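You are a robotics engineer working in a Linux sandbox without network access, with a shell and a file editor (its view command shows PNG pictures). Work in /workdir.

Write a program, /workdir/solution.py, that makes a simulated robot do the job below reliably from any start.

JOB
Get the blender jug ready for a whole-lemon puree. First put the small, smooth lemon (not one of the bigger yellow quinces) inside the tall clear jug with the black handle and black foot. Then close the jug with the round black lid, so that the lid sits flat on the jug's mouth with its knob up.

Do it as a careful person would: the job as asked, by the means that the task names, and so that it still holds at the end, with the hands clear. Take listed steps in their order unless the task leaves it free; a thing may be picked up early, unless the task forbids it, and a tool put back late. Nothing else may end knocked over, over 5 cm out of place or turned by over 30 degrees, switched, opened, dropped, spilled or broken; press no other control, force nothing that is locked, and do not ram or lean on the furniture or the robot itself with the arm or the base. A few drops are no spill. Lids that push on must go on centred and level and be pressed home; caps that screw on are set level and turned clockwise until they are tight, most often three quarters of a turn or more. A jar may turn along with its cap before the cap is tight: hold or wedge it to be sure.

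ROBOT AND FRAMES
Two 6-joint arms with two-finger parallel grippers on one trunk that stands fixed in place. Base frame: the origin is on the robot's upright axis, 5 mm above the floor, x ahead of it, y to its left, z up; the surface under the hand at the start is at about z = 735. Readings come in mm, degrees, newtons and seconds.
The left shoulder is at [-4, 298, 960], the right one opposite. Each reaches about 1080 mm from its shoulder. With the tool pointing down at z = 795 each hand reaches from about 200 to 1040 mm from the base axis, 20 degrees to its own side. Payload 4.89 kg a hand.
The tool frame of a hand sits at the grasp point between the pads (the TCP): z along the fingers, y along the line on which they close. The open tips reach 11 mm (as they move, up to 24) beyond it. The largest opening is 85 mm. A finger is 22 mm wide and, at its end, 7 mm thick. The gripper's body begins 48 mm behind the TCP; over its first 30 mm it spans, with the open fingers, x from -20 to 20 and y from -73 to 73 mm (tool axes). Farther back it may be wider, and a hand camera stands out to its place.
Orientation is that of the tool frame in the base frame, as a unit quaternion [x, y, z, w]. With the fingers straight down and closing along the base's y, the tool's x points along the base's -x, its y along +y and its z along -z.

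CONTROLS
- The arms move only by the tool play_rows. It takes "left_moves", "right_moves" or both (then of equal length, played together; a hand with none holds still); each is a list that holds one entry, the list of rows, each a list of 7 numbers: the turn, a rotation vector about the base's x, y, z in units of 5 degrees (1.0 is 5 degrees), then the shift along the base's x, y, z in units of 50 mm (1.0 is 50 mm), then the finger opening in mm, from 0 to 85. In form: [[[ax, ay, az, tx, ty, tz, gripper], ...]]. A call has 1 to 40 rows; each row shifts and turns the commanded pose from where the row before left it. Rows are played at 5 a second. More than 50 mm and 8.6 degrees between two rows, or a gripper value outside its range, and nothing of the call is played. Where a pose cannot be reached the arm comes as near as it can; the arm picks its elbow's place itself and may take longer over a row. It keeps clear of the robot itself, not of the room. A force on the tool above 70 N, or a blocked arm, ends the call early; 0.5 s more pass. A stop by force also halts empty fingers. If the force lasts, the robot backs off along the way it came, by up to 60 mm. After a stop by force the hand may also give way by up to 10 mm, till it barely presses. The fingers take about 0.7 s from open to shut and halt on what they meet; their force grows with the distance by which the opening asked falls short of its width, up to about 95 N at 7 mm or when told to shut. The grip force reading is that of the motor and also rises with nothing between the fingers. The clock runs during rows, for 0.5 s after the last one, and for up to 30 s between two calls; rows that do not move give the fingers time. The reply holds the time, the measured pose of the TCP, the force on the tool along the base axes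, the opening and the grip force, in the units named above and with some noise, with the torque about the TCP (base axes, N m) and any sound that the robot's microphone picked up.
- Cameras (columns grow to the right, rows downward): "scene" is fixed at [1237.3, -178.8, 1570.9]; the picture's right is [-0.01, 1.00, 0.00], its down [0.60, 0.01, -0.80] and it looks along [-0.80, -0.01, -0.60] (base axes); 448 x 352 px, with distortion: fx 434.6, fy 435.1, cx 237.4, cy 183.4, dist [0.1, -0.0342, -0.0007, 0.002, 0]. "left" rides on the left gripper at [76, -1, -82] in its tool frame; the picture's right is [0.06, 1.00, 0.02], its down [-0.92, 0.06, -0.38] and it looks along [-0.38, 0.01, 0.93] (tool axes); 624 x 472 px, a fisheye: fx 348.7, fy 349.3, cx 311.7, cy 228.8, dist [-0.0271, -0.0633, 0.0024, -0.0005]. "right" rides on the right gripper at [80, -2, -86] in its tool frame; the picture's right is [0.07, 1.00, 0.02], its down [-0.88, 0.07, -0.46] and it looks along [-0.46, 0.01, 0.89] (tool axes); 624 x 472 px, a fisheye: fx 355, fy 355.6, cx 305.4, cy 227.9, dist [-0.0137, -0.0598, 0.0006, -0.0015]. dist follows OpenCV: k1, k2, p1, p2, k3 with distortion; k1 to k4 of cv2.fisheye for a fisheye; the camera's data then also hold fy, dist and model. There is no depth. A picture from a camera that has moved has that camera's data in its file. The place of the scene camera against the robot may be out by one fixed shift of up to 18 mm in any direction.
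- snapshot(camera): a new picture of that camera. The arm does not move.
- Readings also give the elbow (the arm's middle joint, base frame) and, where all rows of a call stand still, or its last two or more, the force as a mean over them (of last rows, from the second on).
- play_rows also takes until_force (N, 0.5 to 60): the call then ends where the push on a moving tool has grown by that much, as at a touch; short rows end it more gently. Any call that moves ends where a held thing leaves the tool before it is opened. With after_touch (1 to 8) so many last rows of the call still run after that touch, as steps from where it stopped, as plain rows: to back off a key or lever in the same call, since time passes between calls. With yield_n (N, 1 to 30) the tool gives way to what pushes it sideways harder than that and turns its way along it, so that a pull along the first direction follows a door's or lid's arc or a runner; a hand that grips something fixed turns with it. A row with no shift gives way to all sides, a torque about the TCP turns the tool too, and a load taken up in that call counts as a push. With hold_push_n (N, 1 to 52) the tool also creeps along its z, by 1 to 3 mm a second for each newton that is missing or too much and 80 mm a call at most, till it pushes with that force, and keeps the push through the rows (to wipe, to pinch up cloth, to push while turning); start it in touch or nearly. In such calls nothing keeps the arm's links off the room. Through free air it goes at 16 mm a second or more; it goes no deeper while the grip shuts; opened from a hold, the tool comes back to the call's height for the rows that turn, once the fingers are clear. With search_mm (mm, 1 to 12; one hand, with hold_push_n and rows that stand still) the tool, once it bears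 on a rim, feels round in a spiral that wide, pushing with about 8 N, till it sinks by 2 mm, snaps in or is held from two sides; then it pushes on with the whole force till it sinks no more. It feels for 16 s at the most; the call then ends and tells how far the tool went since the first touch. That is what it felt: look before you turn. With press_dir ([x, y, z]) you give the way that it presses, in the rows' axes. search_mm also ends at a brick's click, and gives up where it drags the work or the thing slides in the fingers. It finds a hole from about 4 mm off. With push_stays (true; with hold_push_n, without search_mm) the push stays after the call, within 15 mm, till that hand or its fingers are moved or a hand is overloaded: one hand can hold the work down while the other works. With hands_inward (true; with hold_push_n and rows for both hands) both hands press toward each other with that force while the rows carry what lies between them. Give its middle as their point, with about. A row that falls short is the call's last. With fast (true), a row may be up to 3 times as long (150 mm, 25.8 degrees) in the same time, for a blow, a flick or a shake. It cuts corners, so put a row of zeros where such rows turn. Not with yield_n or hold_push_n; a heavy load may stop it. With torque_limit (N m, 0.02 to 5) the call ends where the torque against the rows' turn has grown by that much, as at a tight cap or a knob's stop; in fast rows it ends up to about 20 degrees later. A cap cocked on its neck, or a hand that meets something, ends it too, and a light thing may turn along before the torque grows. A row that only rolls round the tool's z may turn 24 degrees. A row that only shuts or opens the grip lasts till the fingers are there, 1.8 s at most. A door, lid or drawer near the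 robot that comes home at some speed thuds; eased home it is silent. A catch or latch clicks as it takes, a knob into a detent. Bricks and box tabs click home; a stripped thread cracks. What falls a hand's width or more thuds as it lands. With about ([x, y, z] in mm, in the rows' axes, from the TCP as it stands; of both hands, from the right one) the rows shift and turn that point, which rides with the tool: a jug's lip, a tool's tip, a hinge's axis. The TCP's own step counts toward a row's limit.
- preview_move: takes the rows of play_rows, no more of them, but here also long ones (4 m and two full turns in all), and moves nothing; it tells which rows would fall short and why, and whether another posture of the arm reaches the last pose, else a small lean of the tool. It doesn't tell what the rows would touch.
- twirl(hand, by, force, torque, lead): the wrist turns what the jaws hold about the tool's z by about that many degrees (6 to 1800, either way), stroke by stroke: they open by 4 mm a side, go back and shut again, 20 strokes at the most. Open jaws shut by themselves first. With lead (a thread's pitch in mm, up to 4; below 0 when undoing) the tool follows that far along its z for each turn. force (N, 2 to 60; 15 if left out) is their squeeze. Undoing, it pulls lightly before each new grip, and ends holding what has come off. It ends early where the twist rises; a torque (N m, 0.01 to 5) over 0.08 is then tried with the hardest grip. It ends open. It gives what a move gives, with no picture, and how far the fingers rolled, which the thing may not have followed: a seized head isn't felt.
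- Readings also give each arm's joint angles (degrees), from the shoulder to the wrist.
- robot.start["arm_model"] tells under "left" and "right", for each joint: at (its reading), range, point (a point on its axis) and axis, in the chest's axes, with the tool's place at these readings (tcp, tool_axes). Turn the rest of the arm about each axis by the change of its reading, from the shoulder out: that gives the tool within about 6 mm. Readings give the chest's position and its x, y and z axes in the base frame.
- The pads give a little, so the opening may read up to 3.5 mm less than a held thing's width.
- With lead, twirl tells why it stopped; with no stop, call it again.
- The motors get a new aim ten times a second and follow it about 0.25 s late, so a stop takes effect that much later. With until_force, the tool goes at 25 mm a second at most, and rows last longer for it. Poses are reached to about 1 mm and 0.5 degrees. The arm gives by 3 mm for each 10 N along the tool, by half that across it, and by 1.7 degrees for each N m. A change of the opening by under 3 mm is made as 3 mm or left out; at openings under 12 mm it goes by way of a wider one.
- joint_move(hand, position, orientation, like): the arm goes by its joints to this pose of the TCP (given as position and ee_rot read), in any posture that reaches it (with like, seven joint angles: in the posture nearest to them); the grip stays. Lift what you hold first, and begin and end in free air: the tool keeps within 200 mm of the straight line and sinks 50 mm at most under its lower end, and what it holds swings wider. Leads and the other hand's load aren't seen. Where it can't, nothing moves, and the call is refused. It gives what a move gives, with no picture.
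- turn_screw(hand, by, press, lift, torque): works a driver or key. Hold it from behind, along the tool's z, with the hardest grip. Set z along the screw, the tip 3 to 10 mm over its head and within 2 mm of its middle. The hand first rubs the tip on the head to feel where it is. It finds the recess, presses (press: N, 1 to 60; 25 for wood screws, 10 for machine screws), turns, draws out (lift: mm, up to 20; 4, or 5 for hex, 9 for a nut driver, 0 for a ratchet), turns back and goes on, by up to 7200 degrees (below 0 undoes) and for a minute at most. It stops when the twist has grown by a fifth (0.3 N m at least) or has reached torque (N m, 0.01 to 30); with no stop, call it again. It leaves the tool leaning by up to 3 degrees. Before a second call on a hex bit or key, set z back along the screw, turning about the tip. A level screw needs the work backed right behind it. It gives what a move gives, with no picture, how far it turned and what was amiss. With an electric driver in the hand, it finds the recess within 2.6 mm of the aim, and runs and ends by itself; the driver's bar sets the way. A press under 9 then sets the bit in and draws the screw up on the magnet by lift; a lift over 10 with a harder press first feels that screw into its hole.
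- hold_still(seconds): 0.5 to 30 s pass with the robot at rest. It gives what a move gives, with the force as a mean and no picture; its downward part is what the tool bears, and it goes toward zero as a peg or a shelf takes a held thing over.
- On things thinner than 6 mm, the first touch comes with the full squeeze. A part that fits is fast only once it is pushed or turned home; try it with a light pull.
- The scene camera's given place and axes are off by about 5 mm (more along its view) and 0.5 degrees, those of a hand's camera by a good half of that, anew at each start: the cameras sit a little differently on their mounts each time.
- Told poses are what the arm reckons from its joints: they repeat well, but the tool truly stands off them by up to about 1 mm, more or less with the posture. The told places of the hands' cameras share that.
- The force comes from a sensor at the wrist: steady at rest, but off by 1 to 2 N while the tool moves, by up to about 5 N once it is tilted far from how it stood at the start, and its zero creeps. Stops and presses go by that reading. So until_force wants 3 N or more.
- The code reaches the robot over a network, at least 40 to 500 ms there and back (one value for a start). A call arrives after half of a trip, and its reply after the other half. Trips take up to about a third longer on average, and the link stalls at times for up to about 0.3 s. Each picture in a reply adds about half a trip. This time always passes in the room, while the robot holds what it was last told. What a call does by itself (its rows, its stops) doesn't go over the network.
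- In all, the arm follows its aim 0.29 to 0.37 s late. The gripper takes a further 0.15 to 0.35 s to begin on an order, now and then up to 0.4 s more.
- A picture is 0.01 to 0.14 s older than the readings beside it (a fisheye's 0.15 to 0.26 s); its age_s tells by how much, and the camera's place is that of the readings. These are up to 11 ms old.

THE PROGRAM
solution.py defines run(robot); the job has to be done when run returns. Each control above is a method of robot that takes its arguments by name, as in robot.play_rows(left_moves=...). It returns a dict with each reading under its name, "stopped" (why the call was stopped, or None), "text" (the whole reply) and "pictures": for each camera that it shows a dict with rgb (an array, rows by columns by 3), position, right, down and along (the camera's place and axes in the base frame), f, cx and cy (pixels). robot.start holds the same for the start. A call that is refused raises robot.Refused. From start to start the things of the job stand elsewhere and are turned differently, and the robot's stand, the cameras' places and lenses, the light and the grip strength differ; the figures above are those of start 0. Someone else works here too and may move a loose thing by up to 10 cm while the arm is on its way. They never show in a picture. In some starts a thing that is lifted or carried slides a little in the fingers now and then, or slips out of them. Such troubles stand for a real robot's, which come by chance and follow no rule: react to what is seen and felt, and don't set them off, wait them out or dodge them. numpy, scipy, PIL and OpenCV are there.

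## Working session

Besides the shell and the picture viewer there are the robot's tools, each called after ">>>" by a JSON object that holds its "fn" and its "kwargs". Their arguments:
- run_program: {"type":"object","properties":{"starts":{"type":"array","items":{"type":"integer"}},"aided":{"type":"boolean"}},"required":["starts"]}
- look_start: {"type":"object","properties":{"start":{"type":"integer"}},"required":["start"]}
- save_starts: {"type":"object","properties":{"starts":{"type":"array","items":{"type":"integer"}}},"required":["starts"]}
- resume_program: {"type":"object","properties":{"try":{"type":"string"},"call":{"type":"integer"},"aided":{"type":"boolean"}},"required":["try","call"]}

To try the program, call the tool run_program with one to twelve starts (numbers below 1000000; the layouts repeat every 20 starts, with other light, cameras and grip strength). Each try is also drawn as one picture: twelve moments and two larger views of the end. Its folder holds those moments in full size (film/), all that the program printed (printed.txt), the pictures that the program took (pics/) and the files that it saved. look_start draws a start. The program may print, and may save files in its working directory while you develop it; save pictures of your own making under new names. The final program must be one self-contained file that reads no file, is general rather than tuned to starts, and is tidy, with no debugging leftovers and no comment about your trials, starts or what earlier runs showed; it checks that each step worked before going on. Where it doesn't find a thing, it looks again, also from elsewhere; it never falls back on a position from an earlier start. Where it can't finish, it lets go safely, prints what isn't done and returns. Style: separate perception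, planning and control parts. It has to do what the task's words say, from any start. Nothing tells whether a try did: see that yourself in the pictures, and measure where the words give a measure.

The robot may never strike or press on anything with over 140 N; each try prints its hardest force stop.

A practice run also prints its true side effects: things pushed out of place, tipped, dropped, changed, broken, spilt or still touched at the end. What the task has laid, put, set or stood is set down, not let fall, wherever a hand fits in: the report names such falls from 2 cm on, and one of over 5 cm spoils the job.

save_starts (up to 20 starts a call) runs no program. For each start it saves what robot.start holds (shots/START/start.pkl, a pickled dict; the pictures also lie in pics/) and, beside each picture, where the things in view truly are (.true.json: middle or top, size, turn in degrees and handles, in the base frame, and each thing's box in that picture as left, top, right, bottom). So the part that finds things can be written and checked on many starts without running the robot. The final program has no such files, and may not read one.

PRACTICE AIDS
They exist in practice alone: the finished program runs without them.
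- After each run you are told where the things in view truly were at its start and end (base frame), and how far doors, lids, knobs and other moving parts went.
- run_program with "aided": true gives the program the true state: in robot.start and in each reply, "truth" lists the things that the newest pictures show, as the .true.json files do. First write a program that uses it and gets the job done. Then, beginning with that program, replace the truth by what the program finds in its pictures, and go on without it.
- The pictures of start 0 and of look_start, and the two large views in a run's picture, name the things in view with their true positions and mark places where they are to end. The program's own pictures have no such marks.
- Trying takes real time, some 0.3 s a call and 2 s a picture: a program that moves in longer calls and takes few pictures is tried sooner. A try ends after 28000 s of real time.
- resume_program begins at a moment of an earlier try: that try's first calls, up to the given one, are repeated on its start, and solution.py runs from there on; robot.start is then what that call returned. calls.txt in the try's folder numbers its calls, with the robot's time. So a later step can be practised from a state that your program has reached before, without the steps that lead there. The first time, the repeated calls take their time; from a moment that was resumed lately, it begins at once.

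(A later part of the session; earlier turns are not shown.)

```bash
cd /workdir; cat src/a_head.py src/b_perception.py
```

```text
"""Put the lemon into the blender jug, then close the jug with its lid.

Lengths are in mm, angles in degrees and forces in N, all in the base frame
unless a name or a docstring says otherwise.
"""
from dataclasses import dataclass, field, replace
from functools import cached_property

import cv2
import numpy as np
from scipy import ndimage
from scipy.optimize import least_squares
from scipy.spatial import cKDTree
from scipy.spatial.transform import Rotation

HANDS = ("left", "right")
SIDE = {"left": 1, "right": -1}
OTHER = {"left": "right", "right": "left"}
UP = np.array([0.0, 0.0, 1.0])
FULL_OPENING = 85.0

# Proportions of the blender, in lid radii. They say where to start looking and feeling.
LID_EDGE_HEIGHT = 0.24   # the lid's edge above its underside
LID_HEIGHT = 0.53        # the knob's top above the underside
LID_PLUG_DEPTH = 0.165   # the part that enters the mouth
KNOB_WIDTH = 0.71
MOUTH_RADIUS = 0.94
JUG_HEIGHT = 2.77
FOOT_RADIUS = 0.69
FOOT_HEIGHT = 0.36
HUB_RADIUS = 0.39        # the steel disc in the jug's floor
LEMON_RADIUS = 0.40


def unit(vectors):
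    vectors = np.asarray(vectors, float)
    return vectors / np.maximum(np.linalg.norm(vectors, axis=-1, keepdims=True), 1e-9)


def heading(azimuth):
    """Level unit vector(s) at the given azimuth(s)."""
    angle = np.radians(azimuth)
    return np.stack([np.cos(angle), np.sin(angle), np.zeros_like(angle)], axis=-1)


def azimuth_of(vector):
    return float(np.degrees(np.arctan2(vector[1], vector[0])))


def at_height(point, height):
    return np.array([point[0], point[1], height], float)


def level_distance(a, b):
    return np.linalg.norm((np.asarray(a) - np.asarray(b))[..., :2], axis=-1)


def plane_axes(normal):
    """Two unit vectors (rows) across the normal."""
    first = unit(np.cross([0.0, 1.0, 0.0], normal))
    return np.array([first, np.cross(normal, first)])


def box_points(xs, ys, zs):
    return np.stack(np.meshgrid(xs, ys, zs, indexing="ij"), axis=-1).reshape(-1, 3).astype(float)


@dataclass
class Pose:
    position: np.ndarray
    rotation: Rotation

    @property
    def lean(self):
        """How far the fingers point off straight down."""
        return float(np.degrees(np.arccos(np.clip(-self.rotation.as_matrix()[2, 2], -1, 1))))

    def to_base(self, points):
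        return self.position + self.rotation.apply(np.array(points, float))

    def inverse(self):
        return Pose(-self.rotation.inv().apply(self.position), self.rotation.inv())

    def shifted(self, shift):
        return Pose(self.position + shift, self.rotation)

    def offset(self, tool_shift):
        return Pose(self.to_base(tool_shift), self.rotation)


def tip_reach(opening):
    """How far the finger tips stand out beyond the TCP; they swing on an arc."""
    return float(np.interp(opening, [0, 30, 50, 70, 85], [24, 23.5, 21.5, 17, 11]))


# ----------------------------------------------------------------------------
# Perception
# ----------------------------------------------------------------------------

class View:
    """A picture with its camera model. Layers are looked up by points in space."""

    def __init__(self, picture):
        self.rgb = cv2.GaussianBlur(np.asarray(picture["rgb"], np.float32), (0, 0), 0.7)
        self.position = np.array(picture["position"], float)
        self.axes = unit([picture["right"], picture["down"], picture["along"]])
        self.focal = np.array([picture["f"], picture.get("fy", picture["f"])])
        self.middle = np.array([picture["cx"], picture["cy"]])
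        self.dist = np.r_[picture.get("dist", []), np.zeros(5)]
        self.fisheye = picture.get("model") == "fisheye"
        self.usable = np.ones(self.rgb.shape[:2], np.uint8)

    def project(self, points):
        """Pixels of the points, and whether they lie inside the lens's field."""
        local = (np.asarray(points, float) - self.position) @ self.axes.T
        across = np.maximum(np.hypot(local[..., 0], local[..., 1]), 1e-9)
        angle = np.arctan2(across, local[..., 2])
        limit = 1.05 if self.fisheye else 0.75
        way = local[..., :2] / across[..., None]
        theta = np.minimum(angle, limit + 0.15)[..., None]
        if self.fisheye:
            ideal = way * theta * np.polyval([*self.dist[3::-1], 1], theta ** 2)
        else:
            k1, k2, p1, p2, k3 = self.dist[:5]
            flat, r2 = way * np.tan(theta), np.tan(theta) ** 2
            ideal = (flat * (np.polyval([k3, k2, k1, 1], r2) + 2 * (flat @ [p2, p1])[..., None])
                     + r2 * [p2, p1])
        return ideal * self.focal + self.middle, angle < limit

    def hide(self, points):
        """Rule out the part of the picture that a convex body covers."""
        hull = cv2.convexHull(np.round(self.project(points)[0]).astype(np.int32))
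        cv2.fillConvexPoly(self.usable, hull, 0)
        cv2.polylines(self.usable, [hull], True, 0, 24)

    def hide_gripper(self, tool, opening):
        pad, tip = opening / 2, tip_reach(opening)
        for side in (-1, 1):
            finger = box_points([-11, 11], [side * pad, side * (pad + 8)], [tip, tip - 38])
            pivot = box_points([-15, 15], [side * (pad + 33)], [tip - 45, tip - 58])
            root = box_points([-20, 20], [side * 8, side * 73], [-70])
            self.hide(tool.to_base(np.vstack([finger, pivot])))
            self.hide(tool.to_base(np.vstack([finger[1::2], pivot, root])))
        self.hide(tool.to_base(box_points([-20, 20], [-40, 0, 40], [-60, -80])))

    def sample(self, layer, points):
        """The named layer at the points, NaN where they are not in view."""
        pixels, in_field = self.project(points)
        places = [pixels[..., 1], pixels[..., 0]]
        values = ndimage.map_coordinates(getattr(self, layer), places, order=1, mode="nearest")
        values[(ndimage.map_coordinates(self.usable, places, order=0) == 0) | ~in_field] = np.nan
        return values

    @cached_property
    def brightness(self):
        """About 1 on the light worktop, whatever the exposure."""
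        value = self.rgb.max(axis=2)
        return value / np.float32(max(np.percentile(value, 88), 1.0))

    @cached_property
    def black(self):
        saturation = np.ptp(self.rgb, axis=2) / (self.rgb.max(axis=2) + 60)
        return np.clip((0.68 - self.brightness) / 0.25, 0, 1) * np.clip((0.32 - saturation) / 0.14, 0, 1)

    @cached_property
    def whiteness(self):
        return self.rgb.min(axis=2) * self.brightness / np.maximum(self.rgb.max(axis=2), 1)

    @cached_property
    def shade(self):
        """Steps up by the same amount behind tinted glass, on any background."""
        return -np.log(self.rgb.mean(axis=2) + 15)

    @cached_property
    def green(self):
        return np.log((self.rgb[..., 1] + 25) / (self.rgb[..., 0] + 25))

    @cached_property
    def yellow(self):
        """About 0 on the worktop, whatever the colour of the light."""
        ratio = np.log((self.rgb[..., :2].min(axis=2) + 25) / (self.rgb[..., 2] + 25))
        yellow = np.clip(ratio - 3.5 * np.maximum(self.green - 0.07, 0), -0.1, 1.3)
        return yellow - np.median(yellow[self.brightness > 0.75])


@dataclass
class Shot:
    """A hand camera's picture, with the pose and opening of that hand."""
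    picture: dict
    tool: Pose
    opening: float

    def view(self, mount):
        view = View(self.picture)
        view.position += self.tool.rotation.apply(mount)
        view.hide_gripper(self.tool, self.opening)
        return view


def mount_error(shots):
    """How far (tool axes) a hand camera truly sits from its told place, judged by the open finger pads."""
    sightings = [(View(shot.picture), shot.tool, shot.opening) for shot in shots]

    def contrast(errors):
        best = 0.0
        for view, tool, opening in sightings:
            face, back, tip = opening / 2, opening / 2 + 7.5, tip_reach(opening) - 0.7
            edges = [([10, face + 1.5, tip], [10, back - 1.5, tip], [0.85, 0, 0.55]),
                     ([8, face, tip], [-10, face, tip], [0, -1, 0]),
                     ([-12, face, tip - 3], [-12, face, tip - 28], [0, -1, 0]),
                     ([10, back, tip - 2], [10, back, tip - 7], [0, 1, 0])]
            shades = []
            for gap in (-0.6, 0.6):
                points = np.vstack([(np.linspace(a, b, 6) + gap * np.array(outward)) * [1, side, 1]
                                    for a, b, outward in edges for side in (-1, 1)])
                shades.append(view.sample("shade", tool.to_base(points) - tool.rotation.apply(errors)[:, None]))
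            best = np.fmax(best, shades[0] - shades[1])
        return np.tanh(best).mean(axis=1)

    error = np.zeros(3)
    for span, count in ((12.0, 25), (2.0, 17)):
        errors = error + box_points(*[np.linspace(-span, span, count)] * 3)
        scores = contrast(errors)
        error = errors[np.argmax(scores)]
    return error if scores.max() > 0.35 else np.zeros(3)


@dataclass
class Disc:
    """A circle in space: the lid's edge or the jug's mouth."""
    centre: np.ndarray
    radius: float
    slope: np.ndarray = field(default_factory=lambda: np.zeros(2))
    support: float = 0.0

    @property
    def normal(self):
        return unit([*self.slope, 1.0])

    @property
    def tilt(self):
        return np.degrees(np.arctan(np.linalg.norm(self.slope)))

    def outline(self, eye, count=120):
        outward = heading(np.arange(count) * 360 / count)[:, :2] @ plane_axes(self.normal)
        return self.centre + self.radius * outward, outward

    def misfit(self, eye, rays):
        depth = (self.centre - eye) @ self.normal / (rays @ self.normal)
        return np.linalg.norm(eye + depth[:, None] * rays - self.centre, axis=1) - self.radius

    def changed(self, change):
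        return Disc(self.centre + change[:3], self.radius + change[3], self.slope + change[4:])

    def moved(self, pose):
        normal = pose.rotation.apply(self.normal)
        return Disc(pose.to_base(self.centre), self.radius, normal[:2] / normal[2])


@dataclass
class Ball:
    """A fruit."""
    centre: np.ndarray
    radius: float
    support: float = 0.0

    def outline(self, eye, count=72):
        sight = self.centre - eye
        ratio = min(self.radius ** 2 / (sight @ sight), 0.9)
        outward = heading(np.arange(count) * 360 / count)[:, :2] @ plane_axes(unit(sight))
        return self.centre - ratio * sight + self.radius * np.sqrt(1 - ratio) * outward, outward

    def misfit(self, eye, rays):
        return np.linalg.norm(np.cross(rays, self.centre - eye), axis=1) - self.radius

    def changed(self, change):
        return Ball(self.centre + change[:3], self.radius + change[3])


@dataclass(frozen=True)
class Edge:
    """How an outline shows: a layer that is higher inside by at least a step.

    A glass rim shows as several steps of either sign, of which the outermost counts,
    and is lost wherever the eye looks at the wall below it from outside.
    """
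    layer: str
    step: float
    roughness: float
    glass: bool = False


LID_EDGE = Edge("shade", 0.15, 0.8)
GLASS_EDGE = Edge("shade", 0.016, 0.8, glass=True)
FRUIT_EDGE = Edge("yellow", 0.07, 1.3)


def edge_rays(view, shape, edge, reach):
    """Rays to the steps found across the shape's outline, and how many places were in view."""
    points, outward = shape.outline(view.position)
    pixel = np.linalg.norm(shape.centre - view.position) / view.focal[0]
    count = int(np.ceil(max(2 * reach / pixel, 4))) + 3
    offsets = np.arange(-count, count + 1) * pixel / 2
    along = unit(np.roll(points, 1, axis=0) - np.roll(points, -1, axis=0))
    probes = points[:, None] + offsets[:, None] * outward[:, None]
    profile = np.mean([view.sample(edge.layer, probes + k * pixel * along[:, None])
                       for k in (-1.5, 0, 1.5)], axis=0)
    seen = ~np.isnan(profile).any(axis=1)
    if edge.glass:
        seen &= np.sum((view.position - points) * outward, axis=1) < 0
    steps, offsets = profile[seen, :-6] - profile[seen, 6:], offsets[3:-3]
    best = np.argmax(steps, axis=1)
    if edge.glass:
        steps = np.abs(steps)
        clear = steps > np.maximum(edge.step, 0.25 * steps.max(axis=1, keepdims=True))
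        peaks = clear & (steps == ndimage.maximum_filter1d(steps, 5, mode="constant", cval=np.inf))
        best = np.argmax(peaks * np.arange(len(offsets)), axis=1)
    rows, inner = np.arange(len(best)), np.clip(best, 1, len(offsets) - 2)
    before, peak, after = (steps[rows, inner + k] for k in (-1, 0, 1))
    place = offsets[inner] + pixel / 4 * (before - after) / np.minimum(before - 2 * peak + after, -1e-6)
    found = (best == inner) & (peak > edge.step)
    hits = points[seen] + place[:, None] * outward[seen]
    return unit(hits[found] - view.position), int(seen.sum())


def fit_outline(shape, views, edge, leeway, reaches=(6.0, 5.0, 4.0, 3.0)):
    """Fit a shape to its outline in the views. Leeway says how sure each parameter already is."""
    leeway = np.asarray(leeway, float)
    scales = [max(edge.roughness, 0.8 * np.linalg.norm(shape.centre - v.position) / v.focal[0])
              for v in views]
    change, fitted = np.zeros(len(leeway)), shape
    for reach in reaches:
        found = [edge_rays(view, fitted, edge, reach) for view in views]

        def misfits(candidate):
            return np.concatenate([candidate.misfit(view.position, rays) / scale
                                   for view, (rays, _), scale in zip(views, found, scales)])

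        def residuals(trial):
            errors = misfits(shape.changed(trial * leeway))
            return np.r_[np.sign(errors) * np.sqrt(np.log1p(errors ** 2)), trial]

        change = least_squares(residuals, change, max_nfev=30).x
        fitted = shape.changed(change * leeway)
    in_view = max(sum(count for _, count in found), 0.35 * len(shape.outline(views[0].position)[0]))
    return replace(fitted, support=float(np.sum(np.abs(misfits(fitted)) < 1.5) / in_view))


def search_circle(view, edge, centre, normal, radii, window):
    """The best circle in a plane within a window round the centre: (centre, radius, score)."""
    cell = max(1.0, np.linalg.norm(centre - view.position) / view.focal[0])
    half = int((window + max(radii)) / cell) + 3
    steps = np.arange(-half, half + 1) * cell
    grid = np.stack(np.meshgrid(steps, steps, indexing="ij"), axis=-1)
    points = centre + grid @ plane_axes(normal)
    image = ndimage.gaussian_filter(view.sample(edge.layer, points), 1.0, truncate=2.0)
    slopes = np.nan_to_num(np.array(np.gradient(image)))
    slopes /= np.linalg.norm(slopes, axis=0) + edge.step / 2
    distance = np.linalg.norm(grid, axis=-1)
    best = (centre, radii[0], -1.0)
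    for radius in radii:
        crop = slice(half - int(radius / cell) - 2, half + int(radius / cell) + 3)
        ring = np.maximum(1 - np.abs(distance[crop, crop] - radius) / cell, 0)
        kernel = -unit(grid[crop, crop]) * (ring / ring.sum())[..., None]
        score = sum(cv2.filter2D(slopes[k], -1, kernel[..., k], borderType=cv2.BORDER_CONSTANT)
                    for k in range(2))
        score[distance > window] = -1
        at = np.unravel_index(np.argmax(score), score.shape)
        if score[at] > best[2]:
            best = (points[at], float(radius), float(score[at]))
    return best


class PlanView:
    """A level grid on which the layers of several views are merged."""

    def __init__(self, low, high, cell):
        self.cell = cell
        xs, ys = (np.arange(a, b, cell) for a, b in zip(low[:2], high[:2]))
        self.points = box_points(xs, ys, [0]).reshape(len(xs), len(ys), 3)

    def merge(self, views, layer, height):
        """The layer at that height; steep and near views count most. NaN where unseen."""
        points = self.points + height * UP
        total, weights = 0.0, 0.0
        for view in views:
            values = view.sample(layer, points)
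            distance = np.linalg.norm(points - view.position, axis=-1)
            weight = ~np.isnan(values) * ((view.position[2] - height) / distance) ** 4 / distance
            total, weights = total + weight * np.nan_to_num(values), weights + weight
        return np.where(weights > 0, total / np.maximum(weights, 1e-30), np.nan)

    def ring_mean(self, image, inner, outer, facing=None):
        """The mean over a ring round each cell, or over the sixth of it at an azimuth."""
        steps = np.arange(-int(outer / self.cell), int(outer / self.cell) + 1) * self.cell
        offsets = box_points(steps, steps, [0]).reshape(len(steps), len(steps), 3)
        distance = np.linalg.norm(offsets, axis=-1)
        kernel = ((distance >= inner) & (distance <= outer)).astype(float)
        if facing is not None:
            kernel *= unit(offsets) @ heading(facing) > 0.86
        seen = cv2.filter2D(1.0 - np.isnan(image), -1, kernel)
        total = cv2.filter2D(np.nan_to_num(image), -1, kernel)
        return np.where(seen > 0.5 * kernel.sum(), total / np.maximum(seen, 1), np.nan)

    def peaks(self, score, height, spacing, least):
        """Local maxima as (point, score), best first."""
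        score = np.nan_to_num(score)
        tops = (score == ndimage.maximum_filter(score, int(2 * spacing / self.cell))) & (score > least)
        return sorted(zip(self.points[tops] + height * UP, score[tops]), key=lambda peak: -peak[1])


def worktop_plan():
    return PlanView((150, -900), (1200, 900), 5.0)


def local_plan(centre, half_width):
    return PlanView(centre - half_width, centre + half_width, 4.0)


def best_views(views, shape, count):
    """The views that show the shape most fully and steeply."""
    def quality(view):
        seen = np.mean(~np.isnan(view.sample("shade", shape.outline(view.position)[0])))
        return seen ** 3 * unit(view.position - shape.centre)[2]
    return sorted(views, key=quality, reverse=True)[:count]


def inside_values(view, shape, layer, extent=0.85):
    """The layer's values over the face of a shape."""
    points, _ = shape.outline(view.position)
    middle = points.mean(axis=0)
    shares = extent * np.sqrt(np.linspace(0.01, 1, 24))
    values = view.sample(layer, middle + shares[:, None, None] * (points - middle))
    values = values[~np.isnan(values)]
    return values if len(values) else np.zeros(1)


def is_lid(views, disc):
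    return (disc.support > 0.55 and 55 < disc.radius < 95
            and max(inside_values(view, disc, "black").mean() for view in views) > 0.7)


def find_lid(views, heights):
    """Sweep level planes through the views for the plainest black disc."""
    plan, guesses = worktop_plan(), []
    for height in heights:
        black = plan.merge(views, "black", height)
        for radius in (63.0, 71.0, 79.0):
            score = plan.ring_mean(black, 0, radius - 4) - plan.ring_mean(black, radius + 4, radius + 22)
            guesses += [(value, Disc(point, radius)) for point, value in plan.peaks(score, height, 60, 0.4)]
    guesses.sort(key=lambda guess: -guess[0])
    tried, lids = [], []
    for value, guess in guesses:
        if len(tried) < 6 and all(np.linalg.norm(guess.centre - other) > 50 for other in tried):
            tried.append(guess.centre)
            nearest = best_views(views, guess, 4)
            disc = fit_outline(guess, nearest, LID_EDGE, [30, 30, 40, 15, 0, 0], (14.0, 8.0, 4.0))
            if is_lid(nearest, disc):
                lids.append((value * disc.support, disc))
    return max(lids, key=lambda lid: lid[0])[1] if lids else None


def find_jug_feet(views, worktop, lid_radius, plan):
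    """Places, best first, where a dark ring with a steel middle stands on the worktop."""
    height, foot, hub = worktop + FOOT_HEIGHT * lid_radius, FOOT_RADIUS * lid_radius, HUB_RADIUS * lid_radius
    bright, white = (plan.merge(views, layer, height) for layer in ("brightness", "whiteness"))
    middle, sectors = plan.ring_mean(white, 0, 0.9 * hub), []
    for facing in np.arange(0.0, 360.0, 60.0):
        darker = (plan.ring_mean(bright, 1.2 * foot, 1.6 * foot, facing)
                  - plan.ring_mean(bright, 1.15 * hub, 0.95 * foot, facing))
        whiter = middle - plan.ring_mean(white, 1.15 * hub, 0.95 * foot, facing)
        sectors.append(np.nan_to_num(np.minimum(darker, whiter)))
    score = np.sort(sectors, axis=0)[:4].mean(axis=0)
    return plan.peaks(score, height, 60, 0.04)[:3]


def measure_disc(views, guess, edge, window):
    """Place, height and size of a level circle from views taken side by side."""
    radii = np.arange(0.82 * guess.radius, 1.18 * guess.radius, 1.0)
    circles = [search_circle(view, edge, guess.centre, UP, radii, window) for view in views]
    centre, radius = cross_circles(views, circles)
    starts = [guess, Disc(centre, radius)] if abs(centre[2] - guess.centre[2]) < 60 else [guess]
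    return max((fit_outline(start, views, edge, [10, 10, 15, 5, 0, 0]) for start in starts),
               key=lambda disc: disc.support)


def cross_circles(views, circles):
    """The centre where the sights to the circles cross, and the radius at that distance."""
    across = [np.eye(3) - np.outer(*[unit(circle[0] - view.position)] * 2) for view, circle in zip(views, circles)]
    centre = np.linalg.lstsq(sum(across), sum(a @ view.position for a, view in zip(across, views)), rcond=None)[0]
    radii = [radius * np.linalg.norm(centre - view.position) / np.linalg.norm(point - view.position)
             for view, (point, radius, _) in zip(views, circles)]
    return centre, float(np.median(radii))


def track_disc(view, disc, edge, window):
    """Where a circle of about that height, tilt and size is now."""
    radii = disc.radius * np.arange(0.92, 1.09, 0.02)
    centre, radius, _ = search_circle(view, edge, disc.centre, disc.normal, radii, window)
    found = fit_outline(Disc(centre, radius, disc.slope), [view], edge, [10, 10, 0, 2, 0, 0])
    return replace(found, radius=disc.radius)


def foot_share(views, mouth, worktop):
    """How much of a dark foot shows straight under a mouth."""
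    size = mouth.radius / MOUTH_RADIUS
    foot = Disc(at_height(mouth.centre, worktop + FOOT_HEIGHT * size), 0.85 * FOOT_RADIUS * size)
    return np.mean([view.sample("brightness", foot.outline(view.position)[0]) < 0.6 for view in views])


def track_mouth(views, mouth, worktop):
    """Where the jug's mouth is now, if it stands within a hand's width of where it was."""
    shifts = [np.zeros(3), *(80 * heading(np.arange(0.0, 360.0, 45.0)))]
    found = [track_disc(view, replace(mouth, centre=mouth.centre + shift), GLASS_EDGE, 48.0)
             for view in views for shift in shifts]
    return max(found, key=lambda disc: disc.support + min(foot_share(views, disc, worktop), 0.6))


def is_mouth(views, disc, worktop, lid_radius):
    """Whether a circle suits the lid in size and height, and stands over a dark foot."""
    return (disc.support > 0.55 and abs(disc.radius / lid_radius - MOUTH_RADIUS) < 0.08
            and abs((disc.centre[2] - worktop) / lid_radius - JUG_HEIGHT) < 0.5
            and foot_share(views, disc, worktop) > 0.35)


def fit_tilted_lid(views, guess):
    """The place and tilt of the lid's edge, whose size is known."""
    return fit_outline(guess, views, LID_EDGE, [10, 10, 6, 0.2, 0.15, 0.15], (14.0, 8.0, 4.0, 2.0))


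def find_fruit(views, worktop, plan):
    """Round yellow things that lie on the worktop."""
    height, fruit = worktop + 32.0, []
    yellow = np.tanh(np.maximum(plan.merge(views, "yellow", height), 0) / 0.2)
    score = plan.ring_mean(yellow, 0, 26) - 0.7 * plan.ring_mean(yellow, 38, 50)
    for point, _ in plan.peaks(score, height, 22, 0.15)[:24]:
        view, *others = best_views(views, Ball(point, 36.0), 3)
        centre, radius, _ = search_circle(view, FRUIT_EDGE, point, unit(view.position - point),
                                          np.arange(20.0, 50.0, 1.5), 24.0)
        ball = fit_outline(Ball(centre, radius), [view], FRUIT_EDGE, [10, 10, 0, 5], (4.0, 3.0))
        sight = ball.centre - view.position
        scale = (view.position[2] - worktop) / (-sight[2] + ball.radius)
        if ball.support > 0.4:
            resting = Ball(view.position + scale * sight, scale * ball.radius)
            fruit.append(fit_outline(resting, [view, *others], FRUIT_EDGE, [10, 10, 10, 3], (8.0, 5.0, 3.0)))
    fruit.sort(key=lambda ball: -ball.support)
    return [ball for i, ball in enumerate(fruit) if ball.support > 0.35
            and all(level_distance(ball.centre, other.centre) > 25 for other in fruit[:i])]


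def measure_ball(views, guess, window=25.0):
    """Place and size of a fruit from views taken side by side."""
    radii = np.arange(0.7 * guess.radius, 1.5 * guess.radius, 1.0)
    circles = [search_circle(view, FRUIT_EDGE, guess.centre, unit(view.position - guess.centre), radii, window)
               for view in views]
    centre, radius = cross_circles(views, circles)
    if np.linalg.norm(centre - guess.centre) > 80:
        return replace(guess, support=0.0)
    return fit_outline(Ball(centre, radius), views, FRUIT_EDGE, [10, 10, 15, 5], (4.0, 3.0))


def track_ball(view, ball, window):
    """Where a fruit of known size is now, across the line of sight."""
    sight = unit(view.position - ball.centre)
    centre, radius, _ = search_circle(view, FRUIT_EDGE, ball.centre, sight,
                                      ball.radius * np.arange(0.94, 1.1, 0.03), window)
    found = fit_outline(Ball(centre, radius), [view], FRUIT_EDGE, [3, 3, 3, 3], (4.0, 3.0))
    shift = found.centre - ball.centre
    return Ball(found.centre - (shift @ sight) * sight, ball.radius, found.support)


def leaves_came_along(before, after):
    """Whether leaves kept their place in the picture while the hand moved."""
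    first, second = ((view.green > 0.1) & (view.brightness < 0.6) & (view.usable > 0) for view in (before, after))
    return first.sum() > 1000 and np.sum(first & second) > 0.7 * np.sum(first | second)


def clutter_points(views, ball, worktop):
    """Points round a fruit that look like something other than bare wood from every side."""
    steps = np.arange(-200.0, 201.0, 4.0)
    points = box_points(steps, steps, np.arange(16.0, 130.0, 4.0)) + at_height(ball.centre, worktop)
    floor = box_points(steps, steps, [0]) + at_height(ball.centre, worktop)
    points = points[np.linalg.norm(points - ball.centre, axis=1) > ball.radius]
    votes = np.zeros(len(points))
    for view in views:
        if np.isnan(view.sample("yellow", floor)).all():
            continue
        yellow, bright = (view.sample(layer, points) - np.nanmedian(view.sample(layer, floor))
                          for layer in ("yellow", "brightness"))
        dark = bright < -0.4
        odd = (np.abs(yellow) > 0.3) | dark
        sights = points - view.position
        on_fruit = (ball.misfit(view.position, unit(sights)) < 3) & ~dark
        behind = np.linalg.norm(sights, axis=1) > np.linalg.norm(ball.centre - view.position)
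        kept = np.isnan(yellow) | np.where(on_fruit, behind, odd)
        points, votes = points[kept], (votes + (odd & ~on_fruit))[kept]
    return points[votes >= 3]


def skin(view, ball):
    """How bright and yellow a fruit's face is, and the shares of it that a dark calyx and leaves cover."""
    bright, yellow, green = (inside_values(view, ball, layer, 0.8) for layer in ("brightness", "yellow", "green"))
    lit = bright >= np.median(bright)
    dark, leafy = bright < 0.62 * np.median(bright[lit]), green > np.median(green[lit]) + 0.04
    return np.median(bright[lit]), np.median(yellow[lit]), np.mean(dark & ~leafy), np.mean(dark & leafy)


def lemon_doubt(views, ball, floor, lemon_radius):
    """Low for a small, smooth, yellow ball that rests on the floor; over 1 for anything else."""
    bright, yellow, calyx, leaves = np.median([skin(view, ball) for view in views], axis=0)
    gap = ball.centre[2] - ball.radius - floor
    distance = np.linalg.norm(ball.centre - views[0].position)
    blurred_size = 1 + (distance - 410) / 3000
    doubts = [abs(ball.radius / lemon_radius - blurred_size) / 0.1, (abs(gap - 4) - 12) / 20,
              (0.6 - ball.support) / 0.2, (distance - 500) / 400,
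              (0.75 - bright) / 0.25, (0.1 - yellow) / 0.1, min(calyx / 0.08, 0.5), leaves / 0.4]
    return float(np.linalg.norm(np.maximum(doubts, 0)))


def likely_lemons(views, worktop, lemon_radius, plan):
    """The fruit on the plan, the most lemon-like first."""
    return sorted(find_fruit(views, worktop, plan),
                  key=lambda ball: lemon_doubt(best_views(views, ball, 1), ball, worktop, lemon_radius))


def holds_lemon(views, mouth, worktop):
    """Whether views into the jug's mouth show the lemon on its floor."""
    size = mouth.radius / MOUTH_RADIUS
    guess = Ball(at_height(mouth.centre, worktop + (FOOT_HEIGHT + LEMON_RADIUS) * size), LEMON_RADIUS * size)
    ball = measure_ball(views, guess, 35.0)
    return (ball.support > 0.45 and level_distance(ball.centre, mouth.centre) < mouth.radius - 25
            and abs(ball.centre[2] - guess.centre[2]) < 30 and abs(ball.radius / guess.radius - 1) < 0.2
            and all(inside_values(view, ball, "yellow").mean() > 0.05 for view in views))


def looks_unchanged(before, after, centre, half_width):
    """Whether a level patch is the same in two views."""
    points = local_plan(centre, half_width).points + centre[2] * UP
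    first, second = (view.sample("shade", points) for view in (before, after))
    seen = ~np.isnan(first + second)
    return seen.mean() > 0.5 and np.corrcoef(first[seen], second[seen])[0, 1] > 0.9
```

```bash
cd /workdir; cat src/c_planning.py src/d_control.py
```

```text
# ----------------------------------------------------------------------------
# Planning
# ----------------------------------------------------------------------------

LEMON_IN_TOOL = np.array([0.0, 0.0, 5.0])
APPROACH = 100.0
HOVER = 120.0


class Chain:
    """One arm's kinematics, to tell what it reaches with room to spare in every joint."""

    def __init__(self, start, hand):
        model = start["arm_model"][hand]
        origin, frame = np.array(start["chest position"], float), np.array(start["chest axes"], float)
        used = np.linalg.norm(model["axis"], axis=1) > 0.5
        self.rest = np.radians(model["at"])[used]
        self.limits = np.radians(np.array(model["range"])[used] + [7, -7]).T
        self.points = origin + np.array(model["point"])[used] @ frame
        self.axes = unit(np.array(model["axis"])[used] @ frame)
        self.tool = Pose(origin + np.array(model["tcp"]) @ frame,
                         Rotation.from_matrix((np.array(model["tool_axes"]) @ frame).T))
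        self.shoulder = self.points[0]

    def forward(self, joints):
        """The tool's pose and the Jacobian, with lengths in units of 300 mm."""
        turn, shift, points, axes = np.eye(3), np.zeros(3), [], []
        steps = Rotation.from_rotvec(self.axes * (joints - self.rest)[:, None]).as_matrix()
        for point, axis, step in zip(self.points, self.axes, steps):
            points.append(turn @ point + shift)
            axes.append(turn @ axis)
            shift, turn = shift + turn @ (point - step @ point), turn @ step
        tool = Pose(turn @ self.tool.position + shift, Rotation.from_matrix(turn) * self.tool.rotation)
        return tool, np.hstack([np.cross(axes, tool.position - points) / 300, axes]).T

    def reaches(self, *poses):
        joints = self.rest
        for pose in poses:
            for _ in range(40):
                tool, jacobian = self.forward(joints)
                error = np.r_[(pose.position - tool.position) / 300,
                              (pose.rotation * tool.rotation.inv()).as_rotvec()]
                if np.linalg.norm(error) < 2e-3:
                    break
                step = np.linalg.solve(jacobian.T @ jacobian + 1e-3 * np.eye(len(joints)), jacobian.T @ error)
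                joints = np.clip(joints + step / max(1, np.abs(step).max() / 0.3), *self.limits)
            else:
                return False
        return True


def tool_rotation(azimuth=180.0, lean=0.0):
    """Fingers down and closing along a level line, the camera toward the azimuth, the wrist leaning that way."""
    return Rotation.from_euler("ZY", [azimuth - 180, 180 - lean], degrees=True)


def poses_between(start, end, step):
    """Even steps to the end pose that never wind the wrist past half a turn."""
    rest = tool_rotation()
    first, last = ((pose.rotation * rest.inv()).as_rotvec() for pose in (start, end))
    shift = end.position - start.position
    count = int(np.ceil(max(np.linalg.norm(shift) / step, np.degrees(np.linalg.norm(last - first)) / 8, 1)))
    return [Pose(start.position + share * shift, Rotation.from_rotvec(first + share * (last - first)) * rest)
            for share in np.arange(1, count + 1) / count]


def homeward(chain, point):
    return azimuth_of(chain.shoulder - point)


def raised(chain, pose, height):
    """The pose lifted to that height at least, and drawn in toward the shoulder where reach demands."""
    high = Pose(at_height(pose.position, max(height, pose.position[2])), pose.rotation)
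    inward = heading(homeward(chain, pose.position))
    return next((near for near in (high.shifted(pull * inward) for pull in range(0, 300, 15))
                 if chain.reaches(near)), high)


def route(chain, start, end, safe_height):
    """Waypoints to the end pose; longer ways lead over everything that stands on the worktop."""
    far = level_distance(start.position, end.position) > 135
    height = safe_height if far else min(safe_height, max(start.position[2], end.position[2]))
    return [raised(chain, start, height), raised(chain, end, height), end]


def poses_over(chain, target, offsets, least_height):
    """Poses at the offsets (tool axes) from a target, as upright as the arm's reach allows, or None.

    They stand farther back where they would be under the least height.
    """
    for lean in range(0, 49, 4):
        poses = [Pose(target, tool_rotation(homeward(chain, target), lean)).offset(shift) for shift in offsets]
        lacking = max(least_height - min(pose.position[2] for pose in poses), 0)
        poses = [pose.offset([0, 0, -lacking / np.cos(np.radians(lean))]) for pose in poses]
        if chain.reaches(*poses):
            return poses
    return None


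def pose_down_on(chain, point):
    """The most upright pose in which the arm comes straight down on a point, or None."""
    for lean in range(0, 21, 4):
        pose = Pose(point, tool_rotation(homeward(chain, point), lean))
        if chain.reaches(pose.shifted(HOVER * UP), pose):
            return pose
    return None


def pose_aside(chain, hand, things, height):
    """A pose over the worktop, out of the other hand's way to the things, with the first of them in view."""
    side = SIDE[hand]
    place = np.array([things[0][0] - 40, side * (max(side * thing[1] for thing in things) + 310), height])
    _, across, down = things[0] - place
    roll = Rotation.from_euler("x", np.arctan2(across, -down) / 2)
    return raised(chain, Pose(place, roll * tool_rotation()), height)


def hand_parts(opening, closed):
    """Points (tool frame) on the fingers, open and closed, and on the rest of the hand."""
    tip, parts = tip_reach(closed), []
    for side in (-1, 1):
        pads = box_points([-11, 0, 11], side * np.linspace(closed / 2, opening / 2 + 8, 3), tip - np.arange(0, 41, 8))
        links = box_points([-17, 0, 17], side * np.linspace(20, 72, 5), np.arange(-30, -80, -12))
        parts += [pads, links]
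    camera = box_points(np.arange(35, 96, 12), [-18, 0, 18], [-68, -85, -102])
    plug = box_points([-40, -55, -70], [-18, 0, 18], [-75, -90, -105])
    wrist = np.vstack([45 * heading(np.arange(0.0, 360.0, 45.0)) - back * UP for back in range(80, 260, 25)])
    return parts + [camera, plug, wrist]


def jug_points(mouth, worktop):
    rim, _ = mouth.outline(mouth.centre, 48)
    return np.vstack([rim - drop * UP for drop in np.arange(0, mouth.centre[2] - worktop, 10)])


def clearest_grasp(chain, poses, parts, obstacles, floor):
    """The reachable grasp whose hand keeps clearest of the obstacles on its way in, or None."""
    tree = cKDTree(obstacles)
    swept = [np.vstack([part - back * UP for back in (0, 20, 45, 90)]) for part in parts]

    def cost(pose):
        total = 0.0
        for part in swept:
            points = pose.to_base(part)
            gaps = np.minimum(tree.query(points, distance_upper_bound=40)[0], 40)
            total += np.exp(-gaps.min() / 8) + 3 * np.mean(np.exp(-gaps / 8)) + max(floor - points[:, 2].min(), 0)
        camera_side, _, fingers = pose.rotation.as_matrix().T
        twist = 1 - unit(camera_side[:2]) @ heading(homeward(chain, pose.position))[:2]
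        return total + 0.1 * twist + 0.5 * (1 + fingers[2])

    for pose in sorted(poses, key=cost):
        unwound = (pose.rotation * tool_rotation().inv()).magnitude() < np.radians(150)
        if unwound and chain.reaches(pose.offset([0, 0, -APPROACH]), pose):
            return pose
    return None


def lemon_opening(lemon):
    return min(FULL_OPENING, 2 * lemon.radius + 13)


def plan_lemon_grasp(chain, lemon, obstacles, worktop):
    poses = [Pose(lemon.centre + abs(lean) / 15 * UP, tool_rotation(azimuth, lean)).offset(-LEMON_IN_TOOL)
             for azimuth in range(0, 360, 6) for lean in (0, 16, 32, -32)]
    parts = hand_parts(lemon_opening(lemon), 2 * lemon.radius - 5)
    return clearest_grasp(chain, poses, parts, obstacles, worktop + 4)


def knob_opening(lid):
    return min(FULL_OPENING, KNOB_WIDTH * lid.radius + 18)


def knob_top(lid):
    return lid.centre + (LID_HEIGHT - LID_EDGE_HEIGHT) * lid.radius * lid.normal


def levelling(disc):
    """The rotation that makes a disc level."""
    return Rotation.from_rotvec(unit(np.cross(disc.normal, UP)) * np.radians(disc.tilt))


def plan_lid_grasp(chain, lid, least_lean, obstacles, worktop):
    """The hand leans on the knob at least as much as it must over the jug."""
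    poses = [Pose(knob_top(lid), levelling(lid).inv() * tool_rotation(azimuth, lean))
             for azimuth in range(0, 360, 10) for lean in np.arange(least_lean, 25, 8)]
    parts = hand_parts(knob_opening(lid), KNOB_WIDTH * lid.radius)
    return clearest_grasp(chain, poses, parts, obstacles, worktop)


def seated_lid(mouth, lid):
    """Where the lid's edge is when the lid sits on the mouth."""
    return Disc(mouth.centre + (LID_EDGE_HEIGHT - LID_PLUG_DEPTH) * lid.radius * UP, lid.radius)


def entry_depth(mouth, opening, lean):
    """How far below the rim the TCP may go before the finger links or the camera near the glass."""
    room = mouth.radius - 4.5 - opening / 2
    links = np.interp(room, [12, 22, 31, 37, 42], [0, 12, 21, 27, 40])
    camera = 68 * np.cos(np.radians(lean)) - 95 * np.sin(np.radians(lean)) - 14
    return float(min(links, camera))


def handover_poses(giver, height):
    """The giver's and the taker's pose on the lemon: they face each other, their closing lines crossed."""
    side, place = SIDE[giver], np.array([640.0, 0.0, height])
    rotations = tool_rotation(-90 * side, -66), Rotation.from_euler("x", 66 * side, degrees=True) * tool_rotation()
    return [Pose(place, rotation).offset(-LEMON_IN_TOOL) for rotation in rotations]


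def sits_flat(lid, mouth):
    seat = seated_lid(mouth, lid)
    return lid.tilt < 2.5 and level_distance(lid.centre, seat.centre) < 7 and abs(lid.centre - seat.centre)[2] < 5


# ----------------------------------------------------------------------------
# Control
# ----------------------------------------------------------------------------

GENTLE_GRIP = 9.0


class Trouble(Exception):
    """A step did not work out."""


def require(value, complaint):
    if not value:
        raise Trouble(complaint)
    return value


@dataclass
class Load:
    """What a hand holds: the pose at which it can be set down, and the opening that lets it go."""
    rest: Pose
    release: float


class Arm:
    """One arm with its gripper and camera. Both arms share the latest readings."""

    def __init__(self, robot, readings, hand):
        self.robot, self.readings, self.hand = robot, readings, hand
        self.chain = Chain(robot.start, hand)
        self.grip = FULL_OPENING
        self.mount = np.zeros(3)
        self.way_out = None
        self.load = None

    def reading(self, name):
        return np.array(self.readings[f"{self.hand}_{name}"], float)

    @property
    def pose(self):
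        return Pose(self.reading("position"), Rotation.from_quat(self.reading("ee_rot")))

    @property
    def opening(self):
        return float(self.reading("opening"))

    def grips(self):
        return self.opening > 25 and self.reading("finger_force") > 2

    def shoot(self):
        return Shot(self.robot.snapshot(camera=self.hand)["pictures"][self.hand], self.pose, self.opening)

    def look(self):
        return self.shoot().view(self.mount)

    def play(self, poses, **options):
        """Play one row for each pose. Returns why that was stopped, or None."""
        rows = [[*((after.rotation * before.rotation.inv()).as_rotvec(degrees=True) / 5).tolist(),
                 *((after.position - before.position) / 50).tolist(), float(self.grip)]
                for before, after in zip([self.pose, *poses], poses)]
        for first in range(0, len(rows), 40):
            try:
                reply = self.robot.play_rows(**{f"{self.hand}_moves": [rows[first:first + 40]]}, **options)
            except self.robot.Refused as refusal:
                raise Trouble(f"a move was refused: {refusal}") from refusal
            self.readings.update(reply)
            if self.load and not self.grips():
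                self.load = None
                raise Trouble(f"the {self.hand} hand has lost what it held")
            if reply["stopped"]:
                return reply["stopped"]
        return None

    def short_of(self, pose):
        return float(np.linalg.norm(self.pose.position - pose.position))

    def move(self, *waypoints, step=None):
        """Go through free air and come to rest."""
        for remaining in (waypoints, waypoints[-1:]):
            poses = [self.pose]
            for waypoint in remaining:
                poses += poses_between(poses[-1], waypoint, step or (25.0 if self.load else 45.0))
            stopped = self.play(poses[1:] + poses[-1:] * 2)
            lifted_off = stopped and "left the tool" in stopped and not self.load
            require(not stopped or lifted_off, f"the {self.hand} arm was {stopped}")
            if self.short_of(waypoints[-1]) < 3:
                return
            require(np.linalg.norm(self.reading("contact_force")) < 15, f"something holds the {self.hand} hand back")
        require(self.short_of(waypoints[-1]) < 8, f"the {self.hand} arm fell short of its aim")

    def feel_toward(self, pose, force):
        """Go slowly until something pushes back. Returns whether it did."""
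        self.way_out = self.way_out or self.pose
        return self.play(poses_between(self.pose, pose, 5.0), until_force=force) is not None

    def withdraw(self):
        """Go back to where the hand began to feel its way."""
        if self.way_out:
            self.move(self.way_out, step=12.0)
        self.way_out = None

    def press_down(self, force, **options):
        """Press, then ease off again. Given search_mm, the tool first feels round for a seat."""
        self.play([self.pose] * 8, hold_push_n=force, press_dir=[0, 0, -1], **options)
        self.play([self.pose.shifted(0.25 * force * UP)] * 3)

        self.grip = float(np.clip(opening, 0, FULL_OPENING))
        self.play([self.pose] * 3)

    def grip_gently(self, width):
        """Close on a soft thing of about that width until it just resists.

        The jaws make no step under 3 mm, so the last, finer steps go by way of a wider opening.
        """
        opening = width - 1
        self.set_grip(opening)
        while self.reading("finger_force") < GENTLE_GRIP and opening > width - 13:
            touching = self.reading("finger_force") > 1
            if touching:
                self.set_grip(opening + 3.2)
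            opening -= 1.5 if touching else 3.0
            self.set_grip(opening)

    def release(self, opening):
        self.load = None
        self.set_grip(opening)
```

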